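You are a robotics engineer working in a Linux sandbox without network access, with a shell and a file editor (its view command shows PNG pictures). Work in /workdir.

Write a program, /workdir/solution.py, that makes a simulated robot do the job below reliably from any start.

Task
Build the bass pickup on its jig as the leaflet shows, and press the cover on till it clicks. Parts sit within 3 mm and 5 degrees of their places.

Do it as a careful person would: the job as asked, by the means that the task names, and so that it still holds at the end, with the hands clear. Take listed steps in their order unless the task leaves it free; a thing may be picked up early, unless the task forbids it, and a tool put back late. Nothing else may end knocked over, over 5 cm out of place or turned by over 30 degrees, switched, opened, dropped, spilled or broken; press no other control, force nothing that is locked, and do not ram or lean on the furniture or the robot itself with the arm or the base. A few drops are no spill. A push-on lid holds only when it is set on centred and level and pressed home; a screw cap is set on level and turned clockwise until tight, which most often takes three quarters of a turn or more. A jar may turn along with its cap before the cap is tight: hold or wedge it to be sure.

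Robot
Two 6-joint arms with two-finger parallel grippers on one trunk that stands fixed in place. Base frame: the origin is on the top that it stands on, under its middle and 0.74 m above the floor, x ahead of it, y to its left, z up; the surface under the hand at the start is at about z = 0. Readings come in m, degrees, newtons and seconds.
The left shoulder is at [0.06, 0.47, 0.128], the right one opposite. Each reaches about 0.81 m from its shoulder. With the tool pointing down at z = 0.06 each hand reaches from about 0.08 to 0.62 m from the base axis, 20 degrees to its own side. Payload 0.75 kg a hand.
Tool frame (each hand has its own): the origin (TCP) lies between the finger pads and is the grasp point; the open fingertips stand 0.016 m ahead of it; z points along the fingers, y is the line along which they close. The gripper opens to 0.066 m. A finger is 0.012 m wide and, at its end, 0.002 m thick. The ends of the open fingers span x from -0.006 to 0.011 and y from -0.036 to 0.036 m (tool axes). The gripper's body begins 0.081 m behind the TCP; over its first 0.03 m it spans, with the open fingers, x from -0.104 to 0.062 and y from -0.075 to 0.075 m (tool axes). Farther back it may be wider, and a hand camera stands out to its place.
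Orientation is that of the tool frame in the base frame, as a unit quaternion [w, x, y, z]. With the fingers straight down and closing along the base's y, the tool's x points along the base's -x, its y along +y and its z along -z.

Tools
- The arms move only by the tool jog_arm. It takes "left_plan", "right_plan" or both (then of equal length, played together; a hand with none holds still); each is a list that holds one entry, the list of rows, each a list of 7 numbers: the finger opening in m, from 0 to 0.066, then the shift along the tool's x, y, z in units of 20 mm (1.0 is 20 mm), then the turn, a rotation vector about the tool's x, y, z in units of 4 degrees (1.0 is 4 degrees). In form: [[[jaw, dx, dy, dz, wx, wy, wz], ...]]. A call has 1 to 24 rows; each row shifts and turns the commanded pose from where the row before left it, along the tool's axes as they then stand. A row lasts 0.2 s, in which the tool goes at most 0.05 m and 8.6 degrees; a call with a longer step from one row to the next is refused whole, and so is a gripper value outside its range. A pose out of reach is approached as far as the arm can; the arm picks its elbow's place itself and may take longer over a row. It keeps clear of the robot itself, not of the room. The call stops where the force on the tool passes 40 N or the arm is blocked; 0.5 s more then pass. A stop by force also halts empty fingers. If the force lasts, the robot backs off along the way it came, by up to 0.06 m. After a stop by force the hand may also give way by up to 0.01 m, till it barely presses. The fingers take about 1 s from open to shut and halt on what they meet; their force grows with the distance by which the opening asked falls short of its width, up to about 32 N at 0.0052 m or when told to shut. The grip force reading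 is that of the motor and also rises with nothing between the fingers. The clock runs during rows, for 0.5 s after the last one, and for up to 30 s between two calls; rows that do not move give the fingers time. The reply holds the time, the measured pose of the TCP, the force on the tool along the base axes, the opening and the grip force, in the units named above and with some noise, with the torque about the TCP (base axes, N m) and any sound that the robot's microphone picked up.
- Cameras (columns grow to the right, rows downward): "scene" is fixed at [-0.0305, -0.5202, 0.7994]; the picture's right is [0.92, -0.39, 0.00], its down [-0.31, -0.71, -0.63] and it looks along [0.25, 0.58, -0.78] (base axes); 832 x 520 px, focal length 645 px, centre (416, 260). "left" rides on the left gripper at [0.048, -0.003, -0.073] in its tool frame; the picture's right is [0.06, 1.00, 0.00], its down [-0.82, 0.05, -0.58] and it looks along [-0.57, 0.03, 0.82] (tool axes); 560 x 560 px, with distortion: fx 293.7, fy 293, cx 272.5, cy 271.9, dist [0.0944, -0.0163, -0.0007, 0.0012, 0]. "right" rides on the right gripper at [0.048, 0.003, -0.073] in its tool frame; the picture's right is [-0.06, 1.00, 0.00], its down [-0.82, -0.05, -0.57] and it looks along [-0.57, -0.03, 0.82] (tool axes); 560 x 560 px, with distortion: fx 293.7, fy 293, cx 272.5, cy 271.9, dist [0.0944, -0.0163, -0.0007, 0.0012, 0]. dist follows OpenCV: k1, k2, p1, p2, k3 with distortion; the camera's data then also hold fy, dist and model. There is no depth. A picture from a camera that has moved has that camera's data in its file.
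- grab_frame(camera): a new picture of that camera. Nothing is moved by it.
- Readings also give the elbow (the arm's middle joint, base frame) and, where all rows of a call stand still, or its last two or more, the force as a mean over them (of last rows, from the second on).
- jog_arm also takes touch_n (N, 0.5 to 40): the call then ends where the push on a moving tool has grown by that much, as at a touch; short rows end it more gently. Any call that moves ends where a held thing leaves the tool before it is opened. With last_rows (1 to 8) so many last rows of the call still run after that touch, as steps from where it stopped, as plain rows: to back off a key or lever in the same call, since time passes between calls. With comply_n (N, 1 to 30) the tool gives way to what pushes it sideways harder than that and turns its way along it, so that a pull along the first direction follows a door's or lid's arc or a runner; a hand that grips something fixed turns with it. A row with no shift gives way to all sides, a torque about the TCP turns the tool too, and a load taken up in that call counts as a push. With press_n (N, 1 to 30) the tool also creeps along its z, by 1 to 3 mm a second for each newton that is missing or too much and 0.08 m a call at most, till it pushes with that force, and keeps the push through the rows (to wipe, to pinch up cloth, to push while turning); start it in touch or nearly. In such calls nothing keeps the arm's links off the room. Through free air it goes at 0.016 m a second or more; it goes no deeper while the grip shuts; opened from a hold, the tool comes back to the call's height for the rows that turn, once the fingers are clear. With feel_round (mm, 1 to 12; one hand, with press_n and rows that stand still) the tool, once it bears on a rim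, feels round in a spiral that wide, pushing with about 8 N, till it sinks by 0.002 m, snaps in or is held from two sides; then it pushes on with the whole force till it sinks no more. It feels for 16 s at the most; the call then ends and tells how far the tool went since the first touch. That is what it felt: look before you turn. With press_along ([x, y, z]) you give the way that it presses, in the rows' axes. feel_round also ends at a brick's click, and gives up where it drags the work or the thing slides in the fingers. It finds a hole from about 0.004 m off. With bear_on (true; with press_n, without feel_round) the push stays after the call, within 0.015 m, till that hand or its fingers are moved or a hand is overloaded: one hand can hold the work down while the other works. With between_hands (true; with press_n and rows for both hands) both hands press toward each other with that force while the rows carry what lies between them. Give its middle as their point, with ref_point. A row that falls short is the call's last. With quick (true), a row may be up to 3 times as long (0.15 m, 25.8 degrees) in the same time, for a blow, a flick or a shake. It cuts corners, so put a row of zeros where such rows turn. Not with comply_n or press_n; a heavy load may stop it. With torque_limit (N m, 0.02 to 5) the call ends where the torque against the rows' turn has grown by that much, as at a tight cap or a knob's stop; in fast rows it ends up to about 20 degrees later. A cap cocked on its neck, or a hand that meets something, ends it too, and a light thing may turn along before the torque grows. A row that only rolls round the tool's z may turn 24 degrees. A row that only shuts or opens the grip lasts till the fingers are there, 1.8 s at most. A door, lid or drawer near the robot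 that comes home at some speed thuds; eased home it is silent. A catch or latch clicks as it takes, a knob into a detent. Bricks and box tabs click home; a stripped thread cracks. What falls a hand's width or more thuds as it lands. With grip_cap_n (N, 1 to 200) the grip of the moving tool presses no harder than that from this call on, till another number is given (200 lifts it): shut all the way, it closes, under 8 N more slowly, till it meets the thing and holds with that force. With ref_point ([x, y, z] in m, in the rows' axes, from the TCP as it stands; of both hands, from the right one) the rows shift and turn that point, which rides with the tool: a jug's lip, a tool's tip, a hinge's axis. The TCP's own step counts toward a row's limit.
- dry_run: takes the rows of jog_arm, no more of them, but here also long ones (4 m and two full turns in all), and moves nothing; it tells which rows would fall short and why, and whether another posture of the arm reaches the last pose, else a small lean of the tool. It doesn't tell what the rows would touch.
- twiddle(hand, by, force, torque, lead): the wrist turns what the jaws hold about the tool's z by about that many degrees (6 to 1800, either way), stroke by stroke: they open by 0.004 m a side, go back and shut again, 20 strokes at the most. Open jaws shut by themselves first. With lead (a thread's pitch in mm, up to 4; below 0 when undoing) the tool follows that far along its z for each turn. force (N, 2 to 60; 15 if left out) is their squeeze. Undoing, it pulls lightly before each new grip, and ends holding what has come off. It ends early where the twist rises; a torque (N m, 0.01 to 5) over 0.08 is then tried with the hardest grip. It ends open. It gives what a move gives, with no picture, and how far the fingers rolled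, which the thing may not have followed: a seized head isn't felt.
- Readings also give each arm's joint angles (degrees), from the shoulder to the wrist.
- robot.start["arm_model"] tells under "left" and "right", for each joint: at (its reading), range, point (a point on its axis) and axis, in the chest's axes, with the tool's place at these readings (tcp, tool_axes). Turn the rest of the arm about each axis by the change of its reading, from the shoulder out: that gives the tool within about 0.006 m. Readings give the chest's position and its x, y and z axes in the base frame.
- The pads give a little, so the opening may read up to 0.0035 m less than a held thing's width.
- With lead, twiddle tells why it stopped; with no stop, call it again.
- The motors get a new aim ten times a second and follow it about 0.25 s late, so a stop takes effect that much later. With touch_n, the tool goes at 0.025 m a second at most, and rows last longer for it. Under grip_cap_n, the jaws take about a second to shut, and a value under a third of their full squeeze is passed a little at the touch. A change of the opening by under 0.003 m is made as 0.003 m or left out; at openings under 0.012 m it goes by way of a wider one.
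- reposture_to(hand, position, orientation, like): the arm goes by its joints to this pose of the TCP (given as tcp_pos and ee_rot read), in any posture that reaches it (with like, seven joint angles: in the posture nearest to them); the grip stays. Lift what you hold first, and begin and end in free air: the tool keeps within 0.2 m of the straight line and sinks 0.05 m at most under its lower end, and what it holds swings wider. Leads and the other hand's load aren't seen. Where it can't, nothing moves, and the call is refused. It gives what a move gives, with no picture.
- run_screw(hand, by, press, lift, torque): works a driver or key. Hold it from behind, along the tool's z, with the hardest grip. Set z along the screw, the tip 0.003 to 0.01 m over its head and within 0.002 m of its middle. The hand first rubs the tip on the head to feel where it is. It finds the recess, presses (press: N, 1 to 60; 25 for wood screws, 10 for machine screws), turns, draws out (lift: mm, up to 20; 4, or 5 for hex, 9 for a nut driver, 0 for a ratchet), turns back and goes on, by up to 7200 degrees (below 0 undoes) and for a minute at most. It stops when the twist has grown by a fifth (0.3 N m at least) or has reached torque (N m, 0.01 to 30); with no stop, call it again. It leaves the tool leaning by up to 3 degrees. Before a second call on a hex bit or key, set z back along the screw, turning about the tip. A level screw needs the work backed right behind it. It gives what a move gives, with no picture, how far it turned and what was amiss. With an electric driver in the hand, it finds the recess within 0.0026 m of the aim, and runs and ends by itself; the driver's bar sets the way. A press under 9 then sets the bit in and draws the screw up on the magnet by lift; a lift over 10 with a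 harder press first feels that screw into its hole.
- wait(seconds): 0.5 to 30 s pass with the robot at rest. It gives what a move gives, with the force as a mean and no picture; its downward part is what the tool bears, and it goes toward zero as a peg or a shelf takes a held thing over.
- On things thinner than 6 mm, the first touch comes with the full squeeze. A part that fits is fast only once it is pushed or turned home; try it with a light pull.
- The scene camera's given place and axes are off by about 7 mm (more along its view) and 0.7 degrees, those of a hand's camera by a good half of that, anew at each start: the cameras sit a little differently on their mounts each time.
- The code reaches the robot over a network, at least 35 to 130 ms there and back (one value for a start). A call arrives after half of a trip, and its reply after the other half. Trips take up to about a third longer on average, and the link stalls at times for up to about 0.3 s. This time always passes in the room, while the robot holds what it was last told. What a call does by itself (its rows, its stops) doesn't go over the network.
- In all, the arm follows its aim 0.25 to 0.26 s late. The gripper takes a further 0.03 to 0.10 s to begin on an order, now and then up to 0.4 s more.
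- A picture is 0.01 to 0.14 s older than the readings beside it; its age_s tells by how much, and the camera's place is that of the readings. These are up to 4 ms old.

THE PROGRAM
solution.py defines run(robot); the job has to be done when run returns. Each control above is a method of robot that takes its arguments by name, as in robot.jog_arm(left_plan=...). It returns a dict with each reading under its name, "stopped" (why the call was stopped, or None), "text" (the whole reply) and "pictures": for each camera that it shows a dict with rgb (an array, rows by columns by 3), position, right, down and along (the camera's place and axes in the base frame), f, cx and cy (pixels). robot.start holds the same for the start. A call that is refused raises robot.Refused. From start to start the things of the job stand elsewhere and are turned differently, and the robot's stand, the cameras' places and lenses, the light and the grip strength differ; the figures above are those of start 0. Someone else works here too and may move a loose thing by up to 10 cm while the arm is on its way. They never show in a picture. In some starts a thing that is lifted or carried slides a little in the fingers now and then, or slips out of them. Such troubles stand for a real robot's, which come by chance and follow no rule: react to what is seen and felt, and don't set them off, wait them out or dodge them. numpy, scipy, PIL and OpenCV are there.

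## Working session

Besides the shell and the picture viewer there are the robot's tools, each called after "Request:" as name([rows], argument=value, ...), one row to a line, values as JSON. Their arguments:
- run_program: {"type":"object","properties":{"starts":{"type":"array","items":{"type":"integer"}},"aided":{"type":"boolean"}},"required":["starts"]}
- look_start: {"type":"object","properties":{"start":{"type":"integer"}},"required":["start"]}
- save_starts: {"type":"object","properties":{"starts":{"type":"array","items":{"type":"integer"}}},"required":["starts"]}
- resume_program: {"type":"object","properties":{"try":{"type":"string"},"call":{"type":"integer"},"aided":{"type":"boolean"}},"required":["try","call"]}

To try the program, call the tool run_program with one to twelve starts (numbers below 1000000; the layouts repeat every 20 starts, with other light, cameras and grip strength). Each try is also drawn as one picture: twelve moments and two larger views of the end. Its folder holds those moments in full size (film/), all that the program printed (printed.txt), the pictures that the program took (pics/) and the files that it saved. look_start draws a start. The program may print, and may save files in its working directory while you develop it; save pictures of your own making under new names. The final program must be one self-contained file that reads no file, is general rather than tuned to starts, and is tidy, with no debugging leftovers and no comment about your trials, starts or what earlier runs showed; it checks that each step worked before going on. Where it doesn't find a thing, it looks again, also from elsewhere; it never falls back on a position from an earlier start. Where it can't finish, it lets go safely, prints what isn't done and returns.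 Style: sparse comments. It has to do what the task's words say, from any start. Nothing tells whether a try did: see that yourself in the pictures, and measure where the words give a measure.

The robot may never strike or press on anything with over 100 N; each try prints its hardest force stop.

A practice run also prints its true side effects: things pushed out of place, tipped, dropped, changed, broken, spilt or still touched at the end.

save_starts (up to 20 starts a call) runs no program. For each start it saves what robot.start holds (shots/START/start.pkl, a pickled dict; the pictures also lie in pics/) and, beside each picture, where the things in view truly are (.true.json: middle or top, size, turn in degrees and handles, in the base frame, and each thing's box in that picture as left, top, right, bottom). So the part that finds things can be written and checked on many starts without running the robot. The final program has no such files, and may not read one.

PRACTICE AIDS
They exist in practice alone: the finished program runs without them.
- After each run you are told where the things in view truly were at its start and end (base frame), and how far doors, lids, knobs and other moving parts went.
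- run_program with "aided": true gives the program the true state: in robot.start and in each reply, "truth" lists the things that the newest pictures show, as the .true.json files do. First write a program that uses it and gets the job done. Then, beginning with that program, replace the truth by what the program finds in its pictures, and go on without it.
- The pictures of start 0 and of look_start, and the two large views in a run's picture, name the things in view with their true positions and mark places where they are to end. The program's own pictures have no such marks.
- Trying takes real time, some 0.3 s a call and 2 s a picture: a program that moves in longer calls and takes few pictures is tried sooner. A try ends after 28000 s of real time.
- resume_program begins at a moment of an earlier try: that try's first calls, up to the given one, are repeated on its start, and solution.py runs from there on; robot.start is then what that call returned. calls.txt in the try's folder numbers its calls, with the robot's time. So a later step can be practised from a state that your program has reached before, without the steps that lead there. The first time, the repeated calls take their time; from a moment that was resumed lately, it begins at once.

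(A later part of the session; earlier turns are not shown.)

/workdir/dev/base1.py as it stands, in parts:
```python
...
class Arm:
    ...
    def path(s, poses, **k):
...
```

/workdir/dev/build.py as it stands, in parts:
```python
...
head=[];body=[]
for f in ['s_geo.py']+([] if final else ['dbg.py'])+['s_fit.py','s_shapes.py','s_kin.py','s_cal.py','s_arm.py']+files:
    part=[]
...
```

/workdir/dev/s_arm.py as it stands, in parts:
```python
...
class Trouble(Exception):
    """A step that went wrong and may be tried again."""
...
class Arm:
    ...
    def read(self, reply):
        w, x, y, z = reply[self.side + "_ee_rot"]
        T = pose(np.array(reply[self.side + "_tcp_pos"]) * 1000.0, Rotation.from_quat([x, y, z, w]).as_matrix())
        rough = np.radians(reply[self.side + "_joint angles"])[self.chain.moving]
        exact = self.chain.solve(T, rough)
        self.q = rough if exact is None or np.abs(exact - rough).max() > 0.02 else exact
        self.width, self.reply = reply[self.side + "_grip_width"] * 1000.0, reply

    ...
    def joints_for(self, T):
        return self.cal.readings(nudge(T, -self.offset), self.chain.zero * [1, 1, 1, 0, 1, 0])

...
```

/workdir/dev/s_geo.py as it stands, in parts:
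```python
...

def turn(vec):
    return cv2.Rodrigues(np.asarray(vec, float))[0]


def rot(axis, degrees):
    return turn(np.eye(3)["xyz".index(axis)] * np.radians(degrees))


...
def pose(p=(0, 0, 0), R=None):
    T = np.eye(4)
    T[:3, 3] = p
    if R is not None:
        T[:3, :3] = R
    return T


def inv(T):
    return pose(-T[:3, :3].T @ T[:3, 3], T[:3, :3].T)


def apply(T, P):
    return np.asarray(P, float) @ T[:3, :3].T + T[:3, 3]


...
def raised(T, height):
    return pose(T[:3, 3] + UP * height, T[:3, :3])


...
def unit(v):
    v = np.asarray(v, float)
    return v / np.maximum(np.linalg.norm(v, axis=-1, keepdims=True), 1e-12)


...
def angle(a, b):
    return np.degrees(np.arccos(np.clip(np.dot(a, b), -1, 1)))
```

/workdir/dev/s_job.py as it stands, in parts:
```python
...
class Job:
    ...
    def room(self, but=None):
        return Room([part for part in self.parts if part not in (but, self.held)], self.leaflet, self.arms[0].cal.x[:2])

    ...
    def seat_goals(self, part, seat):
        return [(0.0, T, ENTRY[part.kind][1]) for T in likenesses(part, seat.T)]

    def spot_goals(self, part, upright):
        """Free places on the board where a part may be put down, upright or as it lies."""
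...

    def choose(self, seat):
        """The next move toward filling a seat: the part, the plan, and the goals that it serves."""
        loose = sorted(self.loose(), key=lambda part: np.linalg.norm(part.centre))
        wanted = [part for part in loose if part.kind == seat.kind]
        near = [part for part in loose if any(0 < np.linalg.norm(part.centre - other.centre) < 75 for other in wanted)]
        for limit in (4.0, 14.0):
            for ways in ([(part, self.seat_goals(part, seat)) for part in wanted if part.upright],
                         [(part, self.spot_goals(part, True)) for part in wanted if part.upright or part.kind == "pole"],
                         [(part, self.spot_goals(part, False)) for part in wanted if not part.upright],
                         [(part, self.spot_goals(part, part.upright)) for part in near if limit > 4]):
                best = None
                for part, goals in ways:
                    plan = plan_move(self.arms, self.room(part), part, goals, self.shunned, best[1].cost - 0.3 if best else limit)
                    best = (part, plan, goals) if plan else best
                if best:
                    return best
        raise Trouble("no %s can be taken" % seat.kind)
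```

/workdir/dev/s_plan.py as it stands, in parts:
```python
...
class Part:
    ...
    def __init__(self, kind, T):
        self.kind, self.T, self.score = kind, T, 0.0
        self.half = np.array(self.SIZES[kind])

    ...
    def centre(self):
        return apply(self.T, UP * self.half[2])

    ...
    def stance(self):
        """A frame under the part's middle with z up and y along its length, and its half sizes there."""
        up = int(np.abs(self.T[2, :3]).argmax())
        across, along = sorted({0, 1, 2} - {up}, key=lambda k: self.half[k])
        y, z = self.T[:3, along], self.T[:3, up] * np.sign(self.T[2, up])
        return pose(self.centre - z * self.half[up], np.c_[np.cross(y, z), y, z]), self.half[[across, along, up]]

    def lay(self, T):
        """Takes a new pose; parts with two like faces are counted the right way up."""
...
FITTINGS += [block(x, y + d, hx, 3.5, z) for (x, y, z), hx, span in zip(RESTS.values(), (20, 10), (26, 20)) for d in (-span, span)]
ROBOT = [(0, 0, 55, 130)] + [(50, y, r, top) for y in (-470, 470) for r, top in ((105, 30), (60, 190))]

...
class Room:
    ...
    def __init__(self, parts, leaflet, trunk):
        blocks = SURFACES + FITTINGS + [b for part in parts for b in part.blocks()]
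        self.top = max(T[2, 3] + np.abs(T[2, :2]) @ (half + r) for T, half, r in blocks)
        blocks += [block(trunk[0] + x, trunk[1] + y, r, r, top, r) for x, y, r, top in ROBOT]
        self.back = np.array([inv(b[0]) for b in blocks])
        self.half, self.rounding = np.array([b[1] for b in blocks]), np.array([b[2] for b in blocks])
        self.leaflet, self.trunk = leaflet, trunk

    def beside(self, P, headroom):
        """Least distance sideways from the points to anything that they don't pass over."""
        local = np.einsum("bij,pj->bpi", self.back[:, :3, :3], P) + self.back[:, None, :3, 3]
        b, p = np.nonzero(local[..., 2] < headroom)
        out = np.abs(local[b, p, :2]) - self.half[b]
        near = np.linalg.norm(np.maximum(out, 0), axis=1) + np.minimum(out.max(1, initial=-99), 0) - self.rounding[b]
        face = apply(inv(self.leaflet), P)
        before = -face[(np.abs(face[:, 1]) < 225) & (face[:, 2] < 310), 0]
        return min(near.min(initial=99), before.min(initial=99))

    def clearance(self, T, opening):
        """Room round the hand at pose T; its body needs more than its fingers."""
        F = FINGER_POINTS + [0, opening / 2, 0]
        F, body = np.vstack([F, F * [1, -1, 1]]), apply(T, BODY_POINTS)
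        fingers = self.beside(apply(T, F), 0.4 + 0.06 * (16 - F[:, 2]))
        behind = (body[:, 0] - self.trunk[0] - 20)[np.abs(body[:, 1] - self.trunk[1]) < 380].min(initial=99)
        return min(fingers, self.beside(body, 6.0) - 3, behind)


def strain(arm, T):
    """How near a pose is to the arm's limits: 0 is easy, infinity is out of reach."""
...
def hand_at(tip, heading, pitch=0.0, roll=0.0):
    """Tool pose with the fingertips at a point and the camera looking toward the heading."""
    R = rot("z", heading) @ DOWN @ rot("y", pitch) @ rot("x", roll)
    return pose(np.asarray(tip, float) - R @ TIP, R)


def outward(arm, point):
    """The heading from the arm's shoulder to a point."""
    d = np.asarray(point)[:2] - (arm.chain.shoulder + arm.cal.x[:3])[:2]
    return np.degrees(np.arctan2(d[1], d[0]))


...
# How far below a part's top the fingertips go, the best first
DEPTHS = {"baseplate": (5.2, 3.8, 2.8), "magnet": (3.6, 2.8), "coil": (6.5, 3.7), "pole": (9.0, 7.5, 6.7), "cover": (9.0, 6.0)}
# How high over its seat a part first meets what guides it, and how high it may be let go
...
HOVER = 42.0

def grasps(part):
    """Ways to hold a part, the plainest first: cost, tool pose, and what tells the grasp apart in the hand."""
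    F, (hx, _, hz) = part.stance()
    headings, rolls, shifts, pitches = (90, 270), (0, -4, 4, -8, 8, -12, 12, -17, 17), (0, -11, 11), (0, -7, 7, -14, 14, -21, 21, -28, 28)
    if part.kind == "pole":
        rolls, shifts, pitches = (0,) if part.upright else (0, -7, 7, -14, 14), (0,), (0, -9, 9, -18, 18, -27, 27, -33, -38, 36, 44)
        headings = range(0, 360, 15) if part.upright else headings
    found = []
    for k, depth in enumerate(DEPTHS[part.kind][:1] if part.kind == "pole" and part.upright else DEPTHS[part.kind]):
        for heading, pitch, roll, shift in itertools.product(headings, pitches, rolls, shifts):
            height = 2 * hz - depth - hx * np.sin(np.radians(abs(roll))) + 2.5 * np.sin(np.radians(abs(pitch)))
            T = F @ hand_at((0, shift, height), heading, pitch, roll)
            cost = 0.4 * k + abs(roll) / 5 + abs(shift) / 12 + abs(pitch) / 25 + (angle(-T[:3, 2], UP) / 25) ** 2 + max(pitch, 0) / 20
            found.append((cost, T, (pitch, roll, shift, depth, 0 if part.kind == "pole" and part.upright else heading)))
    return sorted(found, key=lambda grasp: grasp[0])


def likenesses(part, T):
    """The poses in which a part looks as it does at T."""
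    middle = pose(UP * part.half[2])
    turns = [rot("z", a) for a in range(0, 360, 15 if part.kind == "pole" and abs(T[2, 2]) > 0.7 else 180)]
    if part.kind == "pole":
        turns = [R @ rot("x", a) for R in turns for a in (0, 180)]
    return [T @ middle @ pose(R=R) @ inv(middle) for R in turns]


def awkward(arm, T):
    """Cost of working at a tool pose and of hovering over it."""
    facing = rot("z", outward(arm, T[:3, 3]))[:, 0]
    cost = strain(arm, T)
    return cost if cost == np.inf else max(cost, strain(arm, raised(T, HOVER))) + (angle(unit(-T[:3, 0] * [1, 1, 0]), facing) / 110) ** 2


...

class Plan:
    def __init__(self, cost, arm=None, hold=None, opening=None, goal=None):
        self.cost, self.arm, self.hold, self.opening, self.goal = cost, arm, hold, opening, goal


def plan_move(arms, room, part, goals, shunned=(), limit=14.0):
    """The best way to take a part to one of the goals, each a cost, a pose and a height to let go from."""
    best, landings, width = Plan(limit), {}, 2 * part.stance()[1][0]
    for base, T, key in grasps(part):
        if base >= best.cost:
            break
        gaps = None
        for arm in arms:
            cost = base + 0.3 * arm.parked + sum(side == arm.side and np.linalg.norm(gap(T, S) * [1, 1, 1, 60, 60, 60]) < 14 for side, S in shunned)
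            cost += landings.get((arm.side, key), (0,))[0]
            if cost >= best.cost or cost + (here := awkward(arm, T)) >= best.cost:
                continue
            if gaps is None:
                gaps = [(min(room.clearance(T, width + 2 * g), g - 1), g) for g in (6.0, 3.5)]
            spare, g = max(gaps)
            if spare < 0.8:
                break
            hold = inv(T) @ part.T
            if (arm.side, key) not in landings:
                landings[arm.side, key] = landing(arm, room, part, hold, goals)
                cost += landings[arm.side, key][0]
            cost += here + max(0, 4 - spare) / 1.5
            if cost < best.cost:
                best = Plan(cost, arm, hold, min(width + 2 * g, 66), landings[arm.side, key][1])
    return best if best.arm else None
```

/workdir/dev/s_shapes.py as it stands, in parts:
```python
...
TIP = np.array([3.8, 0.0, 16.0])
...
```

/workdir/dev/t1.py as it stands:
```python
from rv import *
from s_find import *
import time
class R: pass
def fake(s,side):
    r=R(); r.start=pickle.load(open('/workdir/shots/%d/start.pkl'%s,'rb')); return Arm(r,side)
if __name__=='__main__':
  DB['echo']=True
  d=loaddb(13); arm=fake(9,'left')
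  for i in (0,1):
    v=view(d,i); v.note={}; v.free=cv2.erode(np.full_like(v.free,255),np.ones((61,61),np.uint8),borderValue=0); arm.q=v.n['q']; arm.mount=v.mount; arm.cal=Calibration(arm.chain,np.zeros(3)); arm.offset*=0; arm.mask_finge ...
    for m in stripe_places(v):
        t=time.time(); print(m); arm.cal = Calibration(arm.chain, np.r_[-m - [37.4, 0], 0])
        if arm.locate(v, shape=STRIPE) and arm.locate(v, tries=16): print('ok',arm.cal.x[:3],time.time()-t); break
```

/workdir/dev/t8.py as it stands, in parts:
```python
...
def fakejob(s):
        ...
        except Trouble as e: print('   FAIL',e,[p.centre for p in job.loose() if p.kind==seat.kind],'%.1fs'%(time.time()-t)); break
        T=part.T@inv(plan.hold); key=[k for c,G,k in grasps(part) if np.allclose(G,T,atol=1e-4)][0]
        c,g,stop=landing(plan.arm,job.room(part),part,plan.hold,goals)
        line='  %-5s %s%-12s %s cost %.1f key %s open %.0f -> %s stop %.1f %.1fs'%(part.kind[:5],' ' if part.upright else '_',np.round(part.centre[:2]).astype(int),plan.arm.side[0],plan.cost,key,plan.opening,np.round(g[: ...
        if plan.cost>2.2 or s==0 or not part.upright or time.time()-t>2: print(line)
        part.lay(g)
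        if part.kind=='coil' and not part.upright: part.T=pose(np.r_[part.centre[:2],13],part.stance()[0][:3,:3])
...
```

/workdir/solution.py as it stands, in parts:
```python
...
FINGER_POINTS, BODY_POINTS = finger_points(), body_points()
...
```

```bash
cd /workdir/dev; cat > t9.py <<'E'
from t8 import *
job,j=fakejob(9)
def terms(room,T,opening):
    F = FINGER_POINTS + [0, opening / 2, 0]
    F, body = np.vstack([F, F * [1, -1, 1]]), apply(T, BODY_POINTS)
    return np.array([room.beside(apply(T, F), 0.4 + 0.06 * (16 - F[:, 2])),room.beside(body,6),(body[:, 0] - room.trunk[0] )[np.abs(body[:, 1] - room.trunk[1]) < 380].min(initial=99),body[:,2].min()])
for c in ((-146,-150),(-136,-192),(-100,-130)):
  part=min(job.parts,key=lambda p:np.linalg.norm(p.centre[:2]-c)); room=job.room(part); arm=job.arms[1]
  print(part.centre+j)
  rows=[]
  for heading in range(0,360,15):
    for pitch in (-55,-48,-42,-36,-30,-20,-10,0,10,20,30,36,42,48,55):
      for roll in ((0,) if part.upright else (0,-10,10,-20,20)):
        F,h=part.stance()
        if not part.upright and heading not in (90,270): continue
        T=F@hand_at((0,0,2*h[2]-7+2.5*np.sin(np.radians(abs(pitch)))+4.75*np.sin(np.radians(abs(roll)))),heading,pitch,roll); a=awkward(arm,T)
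        if a<20:
            q=np.degrees(arm.joints_for(T)); rows.append((abs(pitch),round(np.degrees(np.arctan2(-T[1,0],-T[0,0]))),pitch,roll,round(float(a),1),terms(room,T,18),np.round(q)))
  for r in sorted(rows,key=lambda r:r[0])[:14]: print('  ',*r[1:])
E
python t9.py; ls /workdir/runs/014_start9 /workdir/runs/014_start9/film /workdir/shots/9/pics
```

```text
[   5. -195.   10.]
   164 -36 0 0.5 [ 18.09  79.63 -35.05  43.36] [  75.    1.  141.   50.   50. -126.]
   179 -36 0 1.3 [ 20.89  67.66 -25.89  43.36] [  76.    6.  134.   43.   58. -132.]
   -31 36 0 1.5 [12.84 34.5  -9.66 29.58] [ 75.  -3. 148.  59.  41.  58.]
   -16 36 0 1.1 [15.06 38.92 -2.25 29.58] [ 74.   2. 141.  50.  50.  52.]
   -1 36 0 0.8 [20.16 26.83  3.38 29.58] [ 75.   7. 134.  42.  58.  46.]
   14 42 0 0.6 [ 24.59 -94.04   8.35  14.63] [ 74.  14. 126.  39.  69.  36.]
   134 -42 0 1.9 [ 15.99  67.74 -34.34  33.69] [  76.   -7.  156.   81.   35. -129.]
   149 -42 0 0.3 [ 13.79  46.82 -28.64  33.69] [  72.   -2.  149.   67.   45. -132.]
   164 -42 0 0.3 [ 15.31  26.49 -20.64  33.69] [  71.    4.  142.   56.   54. -135.]
   179 -42 0 0.5 [ 19.79  13.11 -10.9   33.69] [  72.    9.  134.   47.   62. -139.]
   -166 -42 0 0.9 [ 25.43  10.42 -19.43  33.69] [  75.   13.  127.   39.   69. -143.]
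   -46 42 0 2.8 [ 14.09 -53.47 -19.97  14.63] [ 74.  -6. 156.  83.  36.  47.]
   -31 42 0 1.5 [ 12.44 -88.56   0.38  14.63] [ 70.  -1. 149.  67.  45.  46.]
   -16 42 0 1.1 [ 14.98 -94.07   7.53  14.63] [ 70.   5. 142.  56.  54.  43.]
[  15. -237.   10.]
   161 -30 0 0.4 [ 14.8   74.4  -40.44  52.7 ] [  75.   -9.  149.   43.   47. -119.]
   176 -30 0 0.7 [ 14.02  94.99 -32.54  52.7 ] [  75.   -4.  143.   38.   53. -127.]
   -34 30 0 1.9 [  9.95  49.03 -11.74  44.35] [ 75. -13. 154.  49.  39.  70.]
   -19 30 0 1.2 [13.23 72.87 -2.94 44.35] [ 73.  -8. 149.  43.  47.  59.]
   -4 30 0 0.9 [12.41 70.82  2.09 44.35] [ 74.  -3. 143.  38.  53.  51.]
   11 30 0 1.4 [ 9.46 72.8  -0.39 44.35] [ 76.   1. 138.  32.  59.  44.]
   146 -36 0 0.7 [ 11.01  51.09 -32.4   43.36] [  71.  -12.  156.   58.   42. -122.]
   161 -36 0 0.4 [ 14.21  73.91 -26.57  43.36] [  70.   -6.  150.   50.   50. -129.]
   176 -36 0 0.5 [ 13.42  95.19 -17.91  43.36] [  71.   -1.  143.   43.   57. -135.]
   -169 -36 0 0.7 [ 10.51  99.   -22.27  43.36] [  73.    4.  137.   36.   63. -141.]
   -34 36 0 2.1 [ 5.89  5.02 -1.93 29.58] [ 69. -11. 156.  58.  42.  55.]
   -19 36 0 1.2 [ 9.8  -0.47  6.67 29.58] [ 68.  -5. 150.  50.  50.  49.]
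   -4 36 0 0.9 [ 8.78 20.65 12.23 29.58] [ 69.   0. 143.  42.  57.  43.]
   11 36 0 0.6 [ 5.41 15.05  9.59 29.58] [ 72.   5. 137.  35.  63.  38.]
[  51.   -175.      4.75]
   0 20 -10 1.0 [-4.57 76.83 21.28 50.55] [ 75.   1. 137.  34.  42.  52.]
   0 20 -20 0.7 [-99.    73.78  18.81  40.91] [ 74.  -3. 145.  49.  33.  37.]
   180 -20 20 1.2 [-99.    89.89 -23.8   46.88] [  76.   -3.  145.   48.   32. -141.]
   0 30 0 0.7 [-7.01 15.   39.6  33.85] [ 71.  10. 128.  34.  58.  48.]
   0 30 -10 0.7 [-9.96 12.7  37.09 27.39] [ 69.   6. 136.  44.  49.  39.]
   0 30 10 0.7 [ -9.96 -12.73  37.09  27.39] [ 73.  16. 120.  27.  67.  55.]
   0 30 -20 0.7 [-99.   -79.24  33.48  18.57] [ 67.   2. 143.  58.  42.  25.]
   0 30 20 1.1 [-99.   -99.    33.48  18.57] [ 75.  21. 112.  22.  76.  59.]
   180 -30 0 0.7 [-4.75 55.98  6.14 42.2 ] [  72.    9.  128.   34.   58. -131.]
   180 -30 -10 0.7 [-3.71 17.22  1.93 38.69] [  74.   15.  120.   28.   67. -124.]
   180 -30 10 0.7 [-3.71 57.4   1.93 38.69] [  70.    5.  136.   44.   49. -140.]
   180 -30 20 0.7 [-99.    53.89  -3.62  33.23] [  68.    1.  144.   58.   42. -153.]
   0 36 0 0.7 [-12.21   3.33  49.76  19.08] [ 68.  13. 127.  38.  61.  42.]
   0 36 -10 0.7 [-99.   -99.    46.82  13.09] [ 65.   9. 135.  48.  54.  33.]
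/workdir/runs/014_start9:
calls.txt
db.pkl
dbg.txt
film
film.png
pics
printed.txt
solution.py

/workdir/runs/014_start9/film:
00_0s.png
01_8s.png
02_8s.png
03_15s.png
04_20s.png
05_20s.png
06_28s.png
07_28s.png
08_36s.png
09_43s.png
10_43s.png
11_43s.png

/workdir/shots/9/pics:
000_left.json
000_left.png
000_left.true.json
000_right.json
000_right.png
000_right.true.json
000_scene.json
000_scene.png
000_scene.true.json
```

View /workdir/runs/014_start9/film.png

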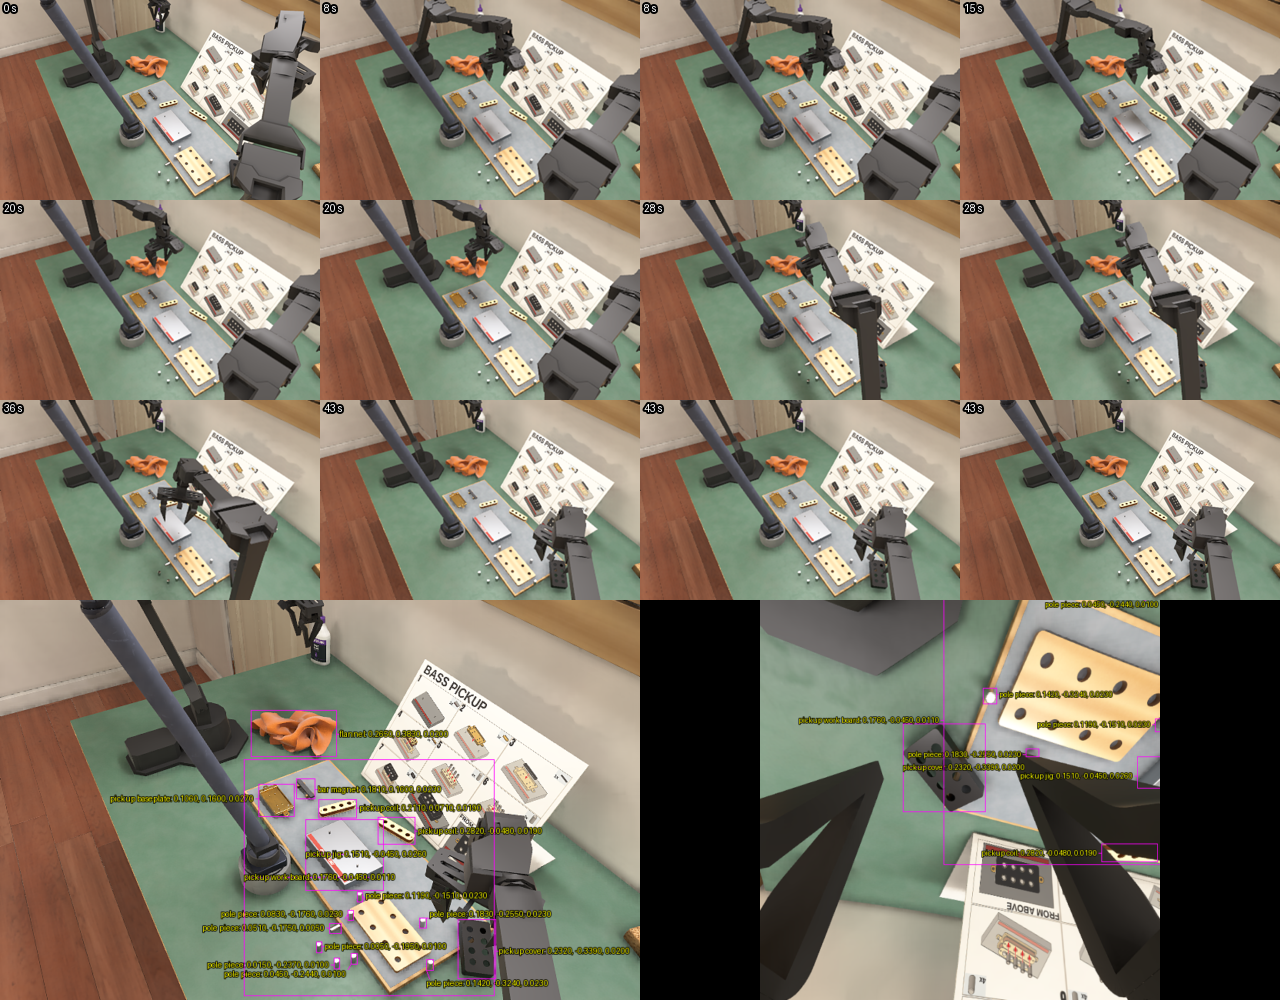

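```bash
cd /workdir/dev; python - <<'E'
import re
s=open('s_geo.py').read()
s=s.replace("""def turn(vec):""","""def cross(a, b):
    a, b = np.asarray(a).T, np.asarray(b).T
    return np.array([a[1] * b[2] - a[2] * b[1], a[2] * b[0] - a[0] * b[2], a[0] * b[1] - a[1] * b[0]]).T


def turn(vec):""")
open('s_geo.py','w').write(s)
for f in ('s_kin.py','s_fit.py','s_arm.py','s_plan.py'):
    s=open(f).read().replace('np.cross(','cross('); open(f,'w').write(s)
s=open('s_plan.py').read()
s=s.replace("ROBOT = [(0, 0, 55, 130)] +","ROBOT = [(0, 0, 52, 100), (-35, 0, 50, 400)] +")
s=s.replace("""        behind = (body[:, 0] - self.trunk[0] - 20)[np.abs(body[:, 1] - self.trunk[1]) < 380].min(initial=99)
        return min(fingers, self.beside(body, 6.0) - 3, behind)""","""        return min(fingers, self.beside(body, 6.0) - 3)""")
s=s.replace("self.leaflet, self.trunk = leaflet, trunk","self.leaflet = inv(leaflet)").replace("apply(inv(self.leaflet), P)","apply(self.leaflet, P)")
s=s.replace("""        local = np.einsum("bij,pj->bpi", self.back[:, :3, :3], P) + self.back[:, None, :3, 3]""","""        local = P @ self.back[:, :3, :3].transpose(0, 2, 1) + self.back[:, None, :3, 3]""")
a=s.index("def grasps(part):"); b=s.index("def likenesses")
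s=s[:a]+'''def grasps(part):
    """Ways to hold a part, the plainest first: cost, tool pose, and what tells the grasp apart in the hand."""
    F, (hx, _, hz) = part.stance()
    standing = part.kind == "pole" and part.upright
    if standing:
        choices = range(0, 360, 15), (0, -9, 9, -18, 18, -27, 27, -36, 36, -45), (0,), (0,), (9.0, 6.0)
    elif part.kind == "pole":
        choices = (90, 270), (0, -9, 9, -18, 18, -26, 26, -33, -38, -44, 36), (0, -7, 7, -14, 14), (0, -4, 4, -7, 7), (8.0, 6.7)
    else:
        choices = (90, 270), (0, -7, 7, -14, 14, -21, 21, -28, 28), (0, -4, 4, -8, 8, -12, 12, -17, 17), (0, -11, 11), DEPTHS[part.kind]
    table = np.array(list(itertools.product(*choices)), float)
    heading, pitch, roll, shift, depth = table.T
    R = F[:3, :3] @ Rotation.from_euler("ZYX", np.c_[heading, 180 + pitch, roll], degrees=True).as_matrix()
    height = 2 * hz - depth - hx * np.sin(np.radians(abs(roll))) + 2.5 * np.sin(np.radians(abs(pitch)))
    at = apply(F, np.c_[0 * shift, shift, height]) - R @ TIP
    cost = 0.3 * (depth.max() - depth) + abs(roll) / 4 + abs(shift) / 12 + abs(pitch) / 25 + np.maximum(pitch, 0) / 20
    cost += (np.degrees(np.arccos(np.minimum(-R[:, 2, 2], 1))) / 25) ** 2
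    return ((cost[k], pose(at[k], R[k]), tuple(table[k, int(standing):])) for k in np.argsort(cost, kind="stable"))


'''+s[b:]
s=s.replace(' "pole": (9.0, 7.5, 6.7),','')
a=s.index("def awkward(arm, T):"); b=s.index("class Plan")
s=s[:a]+'''def twisted(arm, T):
    return (angle(unit(-T[:3, 0] * [1, 1, 0]), rot("z", outward(arm, T[:3, 3]))[:, 0]) / 110) ** 2


def awkward(arm, T):
    """Cost of working at a tool pose and of hovering over it."""
    cost = strain(arm, T)
    return cost if cost == np.inf else max(cost, strain(arm, raised(T, HOVER)))


def landing(arm, room, part, hold, goals, limit=np.inf):
    """The best goal for a held part: cost, its pose, and the height at which the fingers stop."""
    best, opening = (limit, None, None), 2 * part.stance()[1][0] + 7
    tools = [(cost, goal, highest, goal @ inv(hold)) for cost, goal, highest in goals]
    tools = [(cost + twisted(arm, T), goal, highest, T) for cost, goal, highest, T in tools if T[2, 2] < -0.55]
    for cost, goal, highest, T in sorted(tools, key=lambda option: option[0]):
        if cost > best[0] - 0.3:
            break
        if room.clearance(raised(T, highest), opening) < 1.2 or (cost := cost + awkward(arm, T)) > best[0] - 0.3:
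            continue
        for stop in np.linspace(0, highest, 9):
            spare = room.clearance(raised(T, stop), opening)
            if spare >= 1.2:
                best = min(best, (cost + max(0, 3 - spare) / 3 + 0.3 * stop / highest, goal, stop), key=lambda option: option[0])
                break
    return best


'''+s[b:]
s=s.replace("""            cost += landings.get((arm.side, key), (0,))[0]
""","""            cost += twisted(arm, T) + landings.get((arm.side, key), (0,))[0]
""")
s=s.replace("""        if base >= best.cost:
            break""","""        if base >= best.cost - 0.3:
            break""")
s=s.replace("landings[arm.side, key] = landing(arm, room, part, hold, goals)","landings[arm.side, key] = landing(arm, room, part, hold, goals, best.cost - base)")
s=s.replace("if cost < best.cost:\n                best = Plan","if cost < best.cost and landings[arm.side, key][1] is not None:\n                best = Plan")
open('s_plan.py','w').write(s)
s=open('s_job.py').read()
a=s.index("    def choose(self, seat):")
s=s[:a]+'''    def choose(self, seat):
        """The next move toward filling a seat: the part, the plan, and the goals that it serves."""
        busy = min(self.arms, key=lambda arm: arm.parked).chain.shoulder[1]
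        loose = sorted(self.loose(), key=lambda part: np.linalg.norm(part.centre - [40, busy / 4, 0]))
        wanted = [part for part in loose if part.kind == seat.kind]
        near = [part for part in loose if any(0 < np.linalg.norm(part.centre - other.centre) < 75 for other in wanted)]
        direct = [(part, self.seat_goals(part, seat)) for part in wanted if part.upright]
        closer = [(part, self.spot_goals(part, True)) for part in wanted if part.upright and not part.staged]
        erect = [(part, self.spot_goals(part, True)) for part in wanted if not part.upright and part.kind == "pole"]
        relaid = [(part, self.spot_goals(part, False)) for part in wanted if not part.upright]
        aside = [(part, self.spot_goals(part, part.upright)) for part in near]
        for ways, limit in ((direct, 3.5), (closer, 10), (direct, 14), (erect, 8), (relaid, 14), (aside, 10)):
            best = None
            for part, goals in ways:
                plan = plan_move(self.arms, self.room(part), part, goals, self.shunned, best[1].cost - 1.0 if best else limit)
                best = (part, plan, goals) if plan else best
            if best:
                return best
        raise Trouble("no %s can be taken" % seat.kind)
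'''
open('s_job.py','w').write(s)
s=open('s_plan.py').read()
s=s.replace("self.kind, self.T, self.score = kind, T, 0.0","self.kind, self.T, self.score, self.staged = kind, T, 0.0, False")
open('s_plan.py','w').write(s)
s=open('t8.py').read()
s=s.replace("part.lay(g)","part.lay(g); part.staged=True").replace("key=[k for c,G,k in grasps(part) if np.allclose(G,T,atol=1e-4)][0]","key=np.array(next(k for c,G,k in grasps(part) if np.allclose(G,T,atol=1e-4)))")
s=s.replace("plan.cost>2.2 or s==0 or not part.upright or time.time()-t>2","plan.cost>2.2 or g[2,3]<30 or time.time()-t>2")
open('t8.py','w').write(s)
E
python - <<'E'
import sys; sys.path.insert(0,'/workdir/dev')
from s_plan import *
print(np.abs(Rotation.from_euler("ZYX",[30,180+20,10],degrees=True).as_matrix()-hand_at((0,0,0),30,20,10)[:3,:3]).max())
E
timeout 550 python t8.py 0 2 4 9 13
```

```text
2.220446049250313e-16
== 0 [251.   5.] 13
== 2 [251.   5.] 13
  pole  _[  94 -291]  r cost 7.9 key [90.  36.   0.   0.   6.7] open 22 -> [95  0 13] stop 0.0 6.1s
== 4 [251.   5.] 13
  coil   [232 263]    l cost 6.0 key [270.  -28.   -8.    0.    6.5] open 34 -> [ 100 -135   13] stop 0.0 4.4s
  coil  _[162  87]    l cost 1.8 key [90.  -7.  -4.   0.   6.5] open 24 -> [105 138  24] stop 0.0 0.3s
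== 9 [151. -45.] 13
  basep  [-45 205]    l cost 4.4 key [270.  -14.    8.    0.    2.8] open 57 -> [ 0  0 31] stop 4.2 7.2s
  magne  [ 31 205]    l cost 4.2 key [270.  -28.    0.   11.    2.8] open 23 -> [ 100 -135   13] stop 0.0 7.5s
  magne  [ 100 -135]  r cost 2.6 key [ 90.  -21.    0.    0.    2.8] open 23 -> [ 0  0 33] stop 0.0 0.8s
  coil   [ 60 116]    r cost 3.3 key [90.   0.  -8.   0.   6.5] open 34 -> [-12   0  38] stop 0.0 3.1s
  coil   [131  -3]    r cost 2.4 key [270.    0.   -4.    0.    3.7] open 34 -> [12  0 38] stop 4.3 0.8s
  pole   [-106 -199]  r cost 3.0 key [-27.   0.   0.   9.] open 22 -> [-12 -28  33] stop 8.8 0.8s
  pole   [-146 -150]  r cost 4.2 key [-36.   0.   0.   9.] open 22 -> [ 100 -135   13] stop 0.0 1.6s
  pole   [-136 -192]  r cost 4.1 key [-36.   0.   0.   9.] open 22 -> [ 100 -135   13] stop 0.0 1.1s
  pole  _[-100 -130]  r cost 4.6 key [270.  -26.    0.   -7.    6.7] open 22 -> [ 109 -130   18] stop 0.0 3.4s
  pole  _[ 100 -135]  r cost 6.9 key [270.  -44.    0.    7.    6.7] open 22 -> [  60 -135   13] stop 0.0 5.3s
  cover  [  81 -294]  r cost 2.4 key [270.  -7.  -4.   0.   9.] open 63 -> [ 0  0 32] stop 0.0 0.5s
== 13 [151.   5.] 12
  basep  [-45 205]    l cost 2.8 key [270.  -14.    4.    0.    5.2] open 57 -> [ 0  0 31] stop 3.2 0.5s
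  magne  [ 31 205]    l cost 2.8 key [270.  -14.    4.    0.    3.6] open 23 -> [ 0  0 33] stop 1.0 1.1s
  coil   [130  -6]    l cost 0.4 key [90.  -7.   0.   0.   6.5] open 34 -> [100 135  13] stop 0.0 2.7s
  coil   [134 245]    l cost 1.7 key [ 90.  -21.    0.    0.    6.5] open 34 -> [ 100 -135   13] stop 0.0 2.7s
  coil   [100 135]    l cost 3.3 key [ 90.  -14.    8.    0.    6.5] open 34 -> [-12   0  38] stop 0.0 3.1s
  coil   [ 100 -135]  r cost 3.5 key [270.   -7.   -4.    0.    3.7] open 34 -> [12  0 38] stop 4.3 2.3s
  pole   [ -77 -118]  r cost 2.8 key [-27.   0.   0.   9.] open 22 -> [-12 -28  33] stop 8.8 1.3s
  pole   [-70 -63]    r cost 2.9 key [-27.   0.   0.   9.] open 22 -> [-12 -10  33] stop 8.8 0.9s
  pole   [ -78 -182]  r cost 2.4 key [-18.   0.   0.   9.] open 22 -> [-12  10  33] stop 7.5 0.5s
   FAIL no pole can be taken [] 0.2s
```

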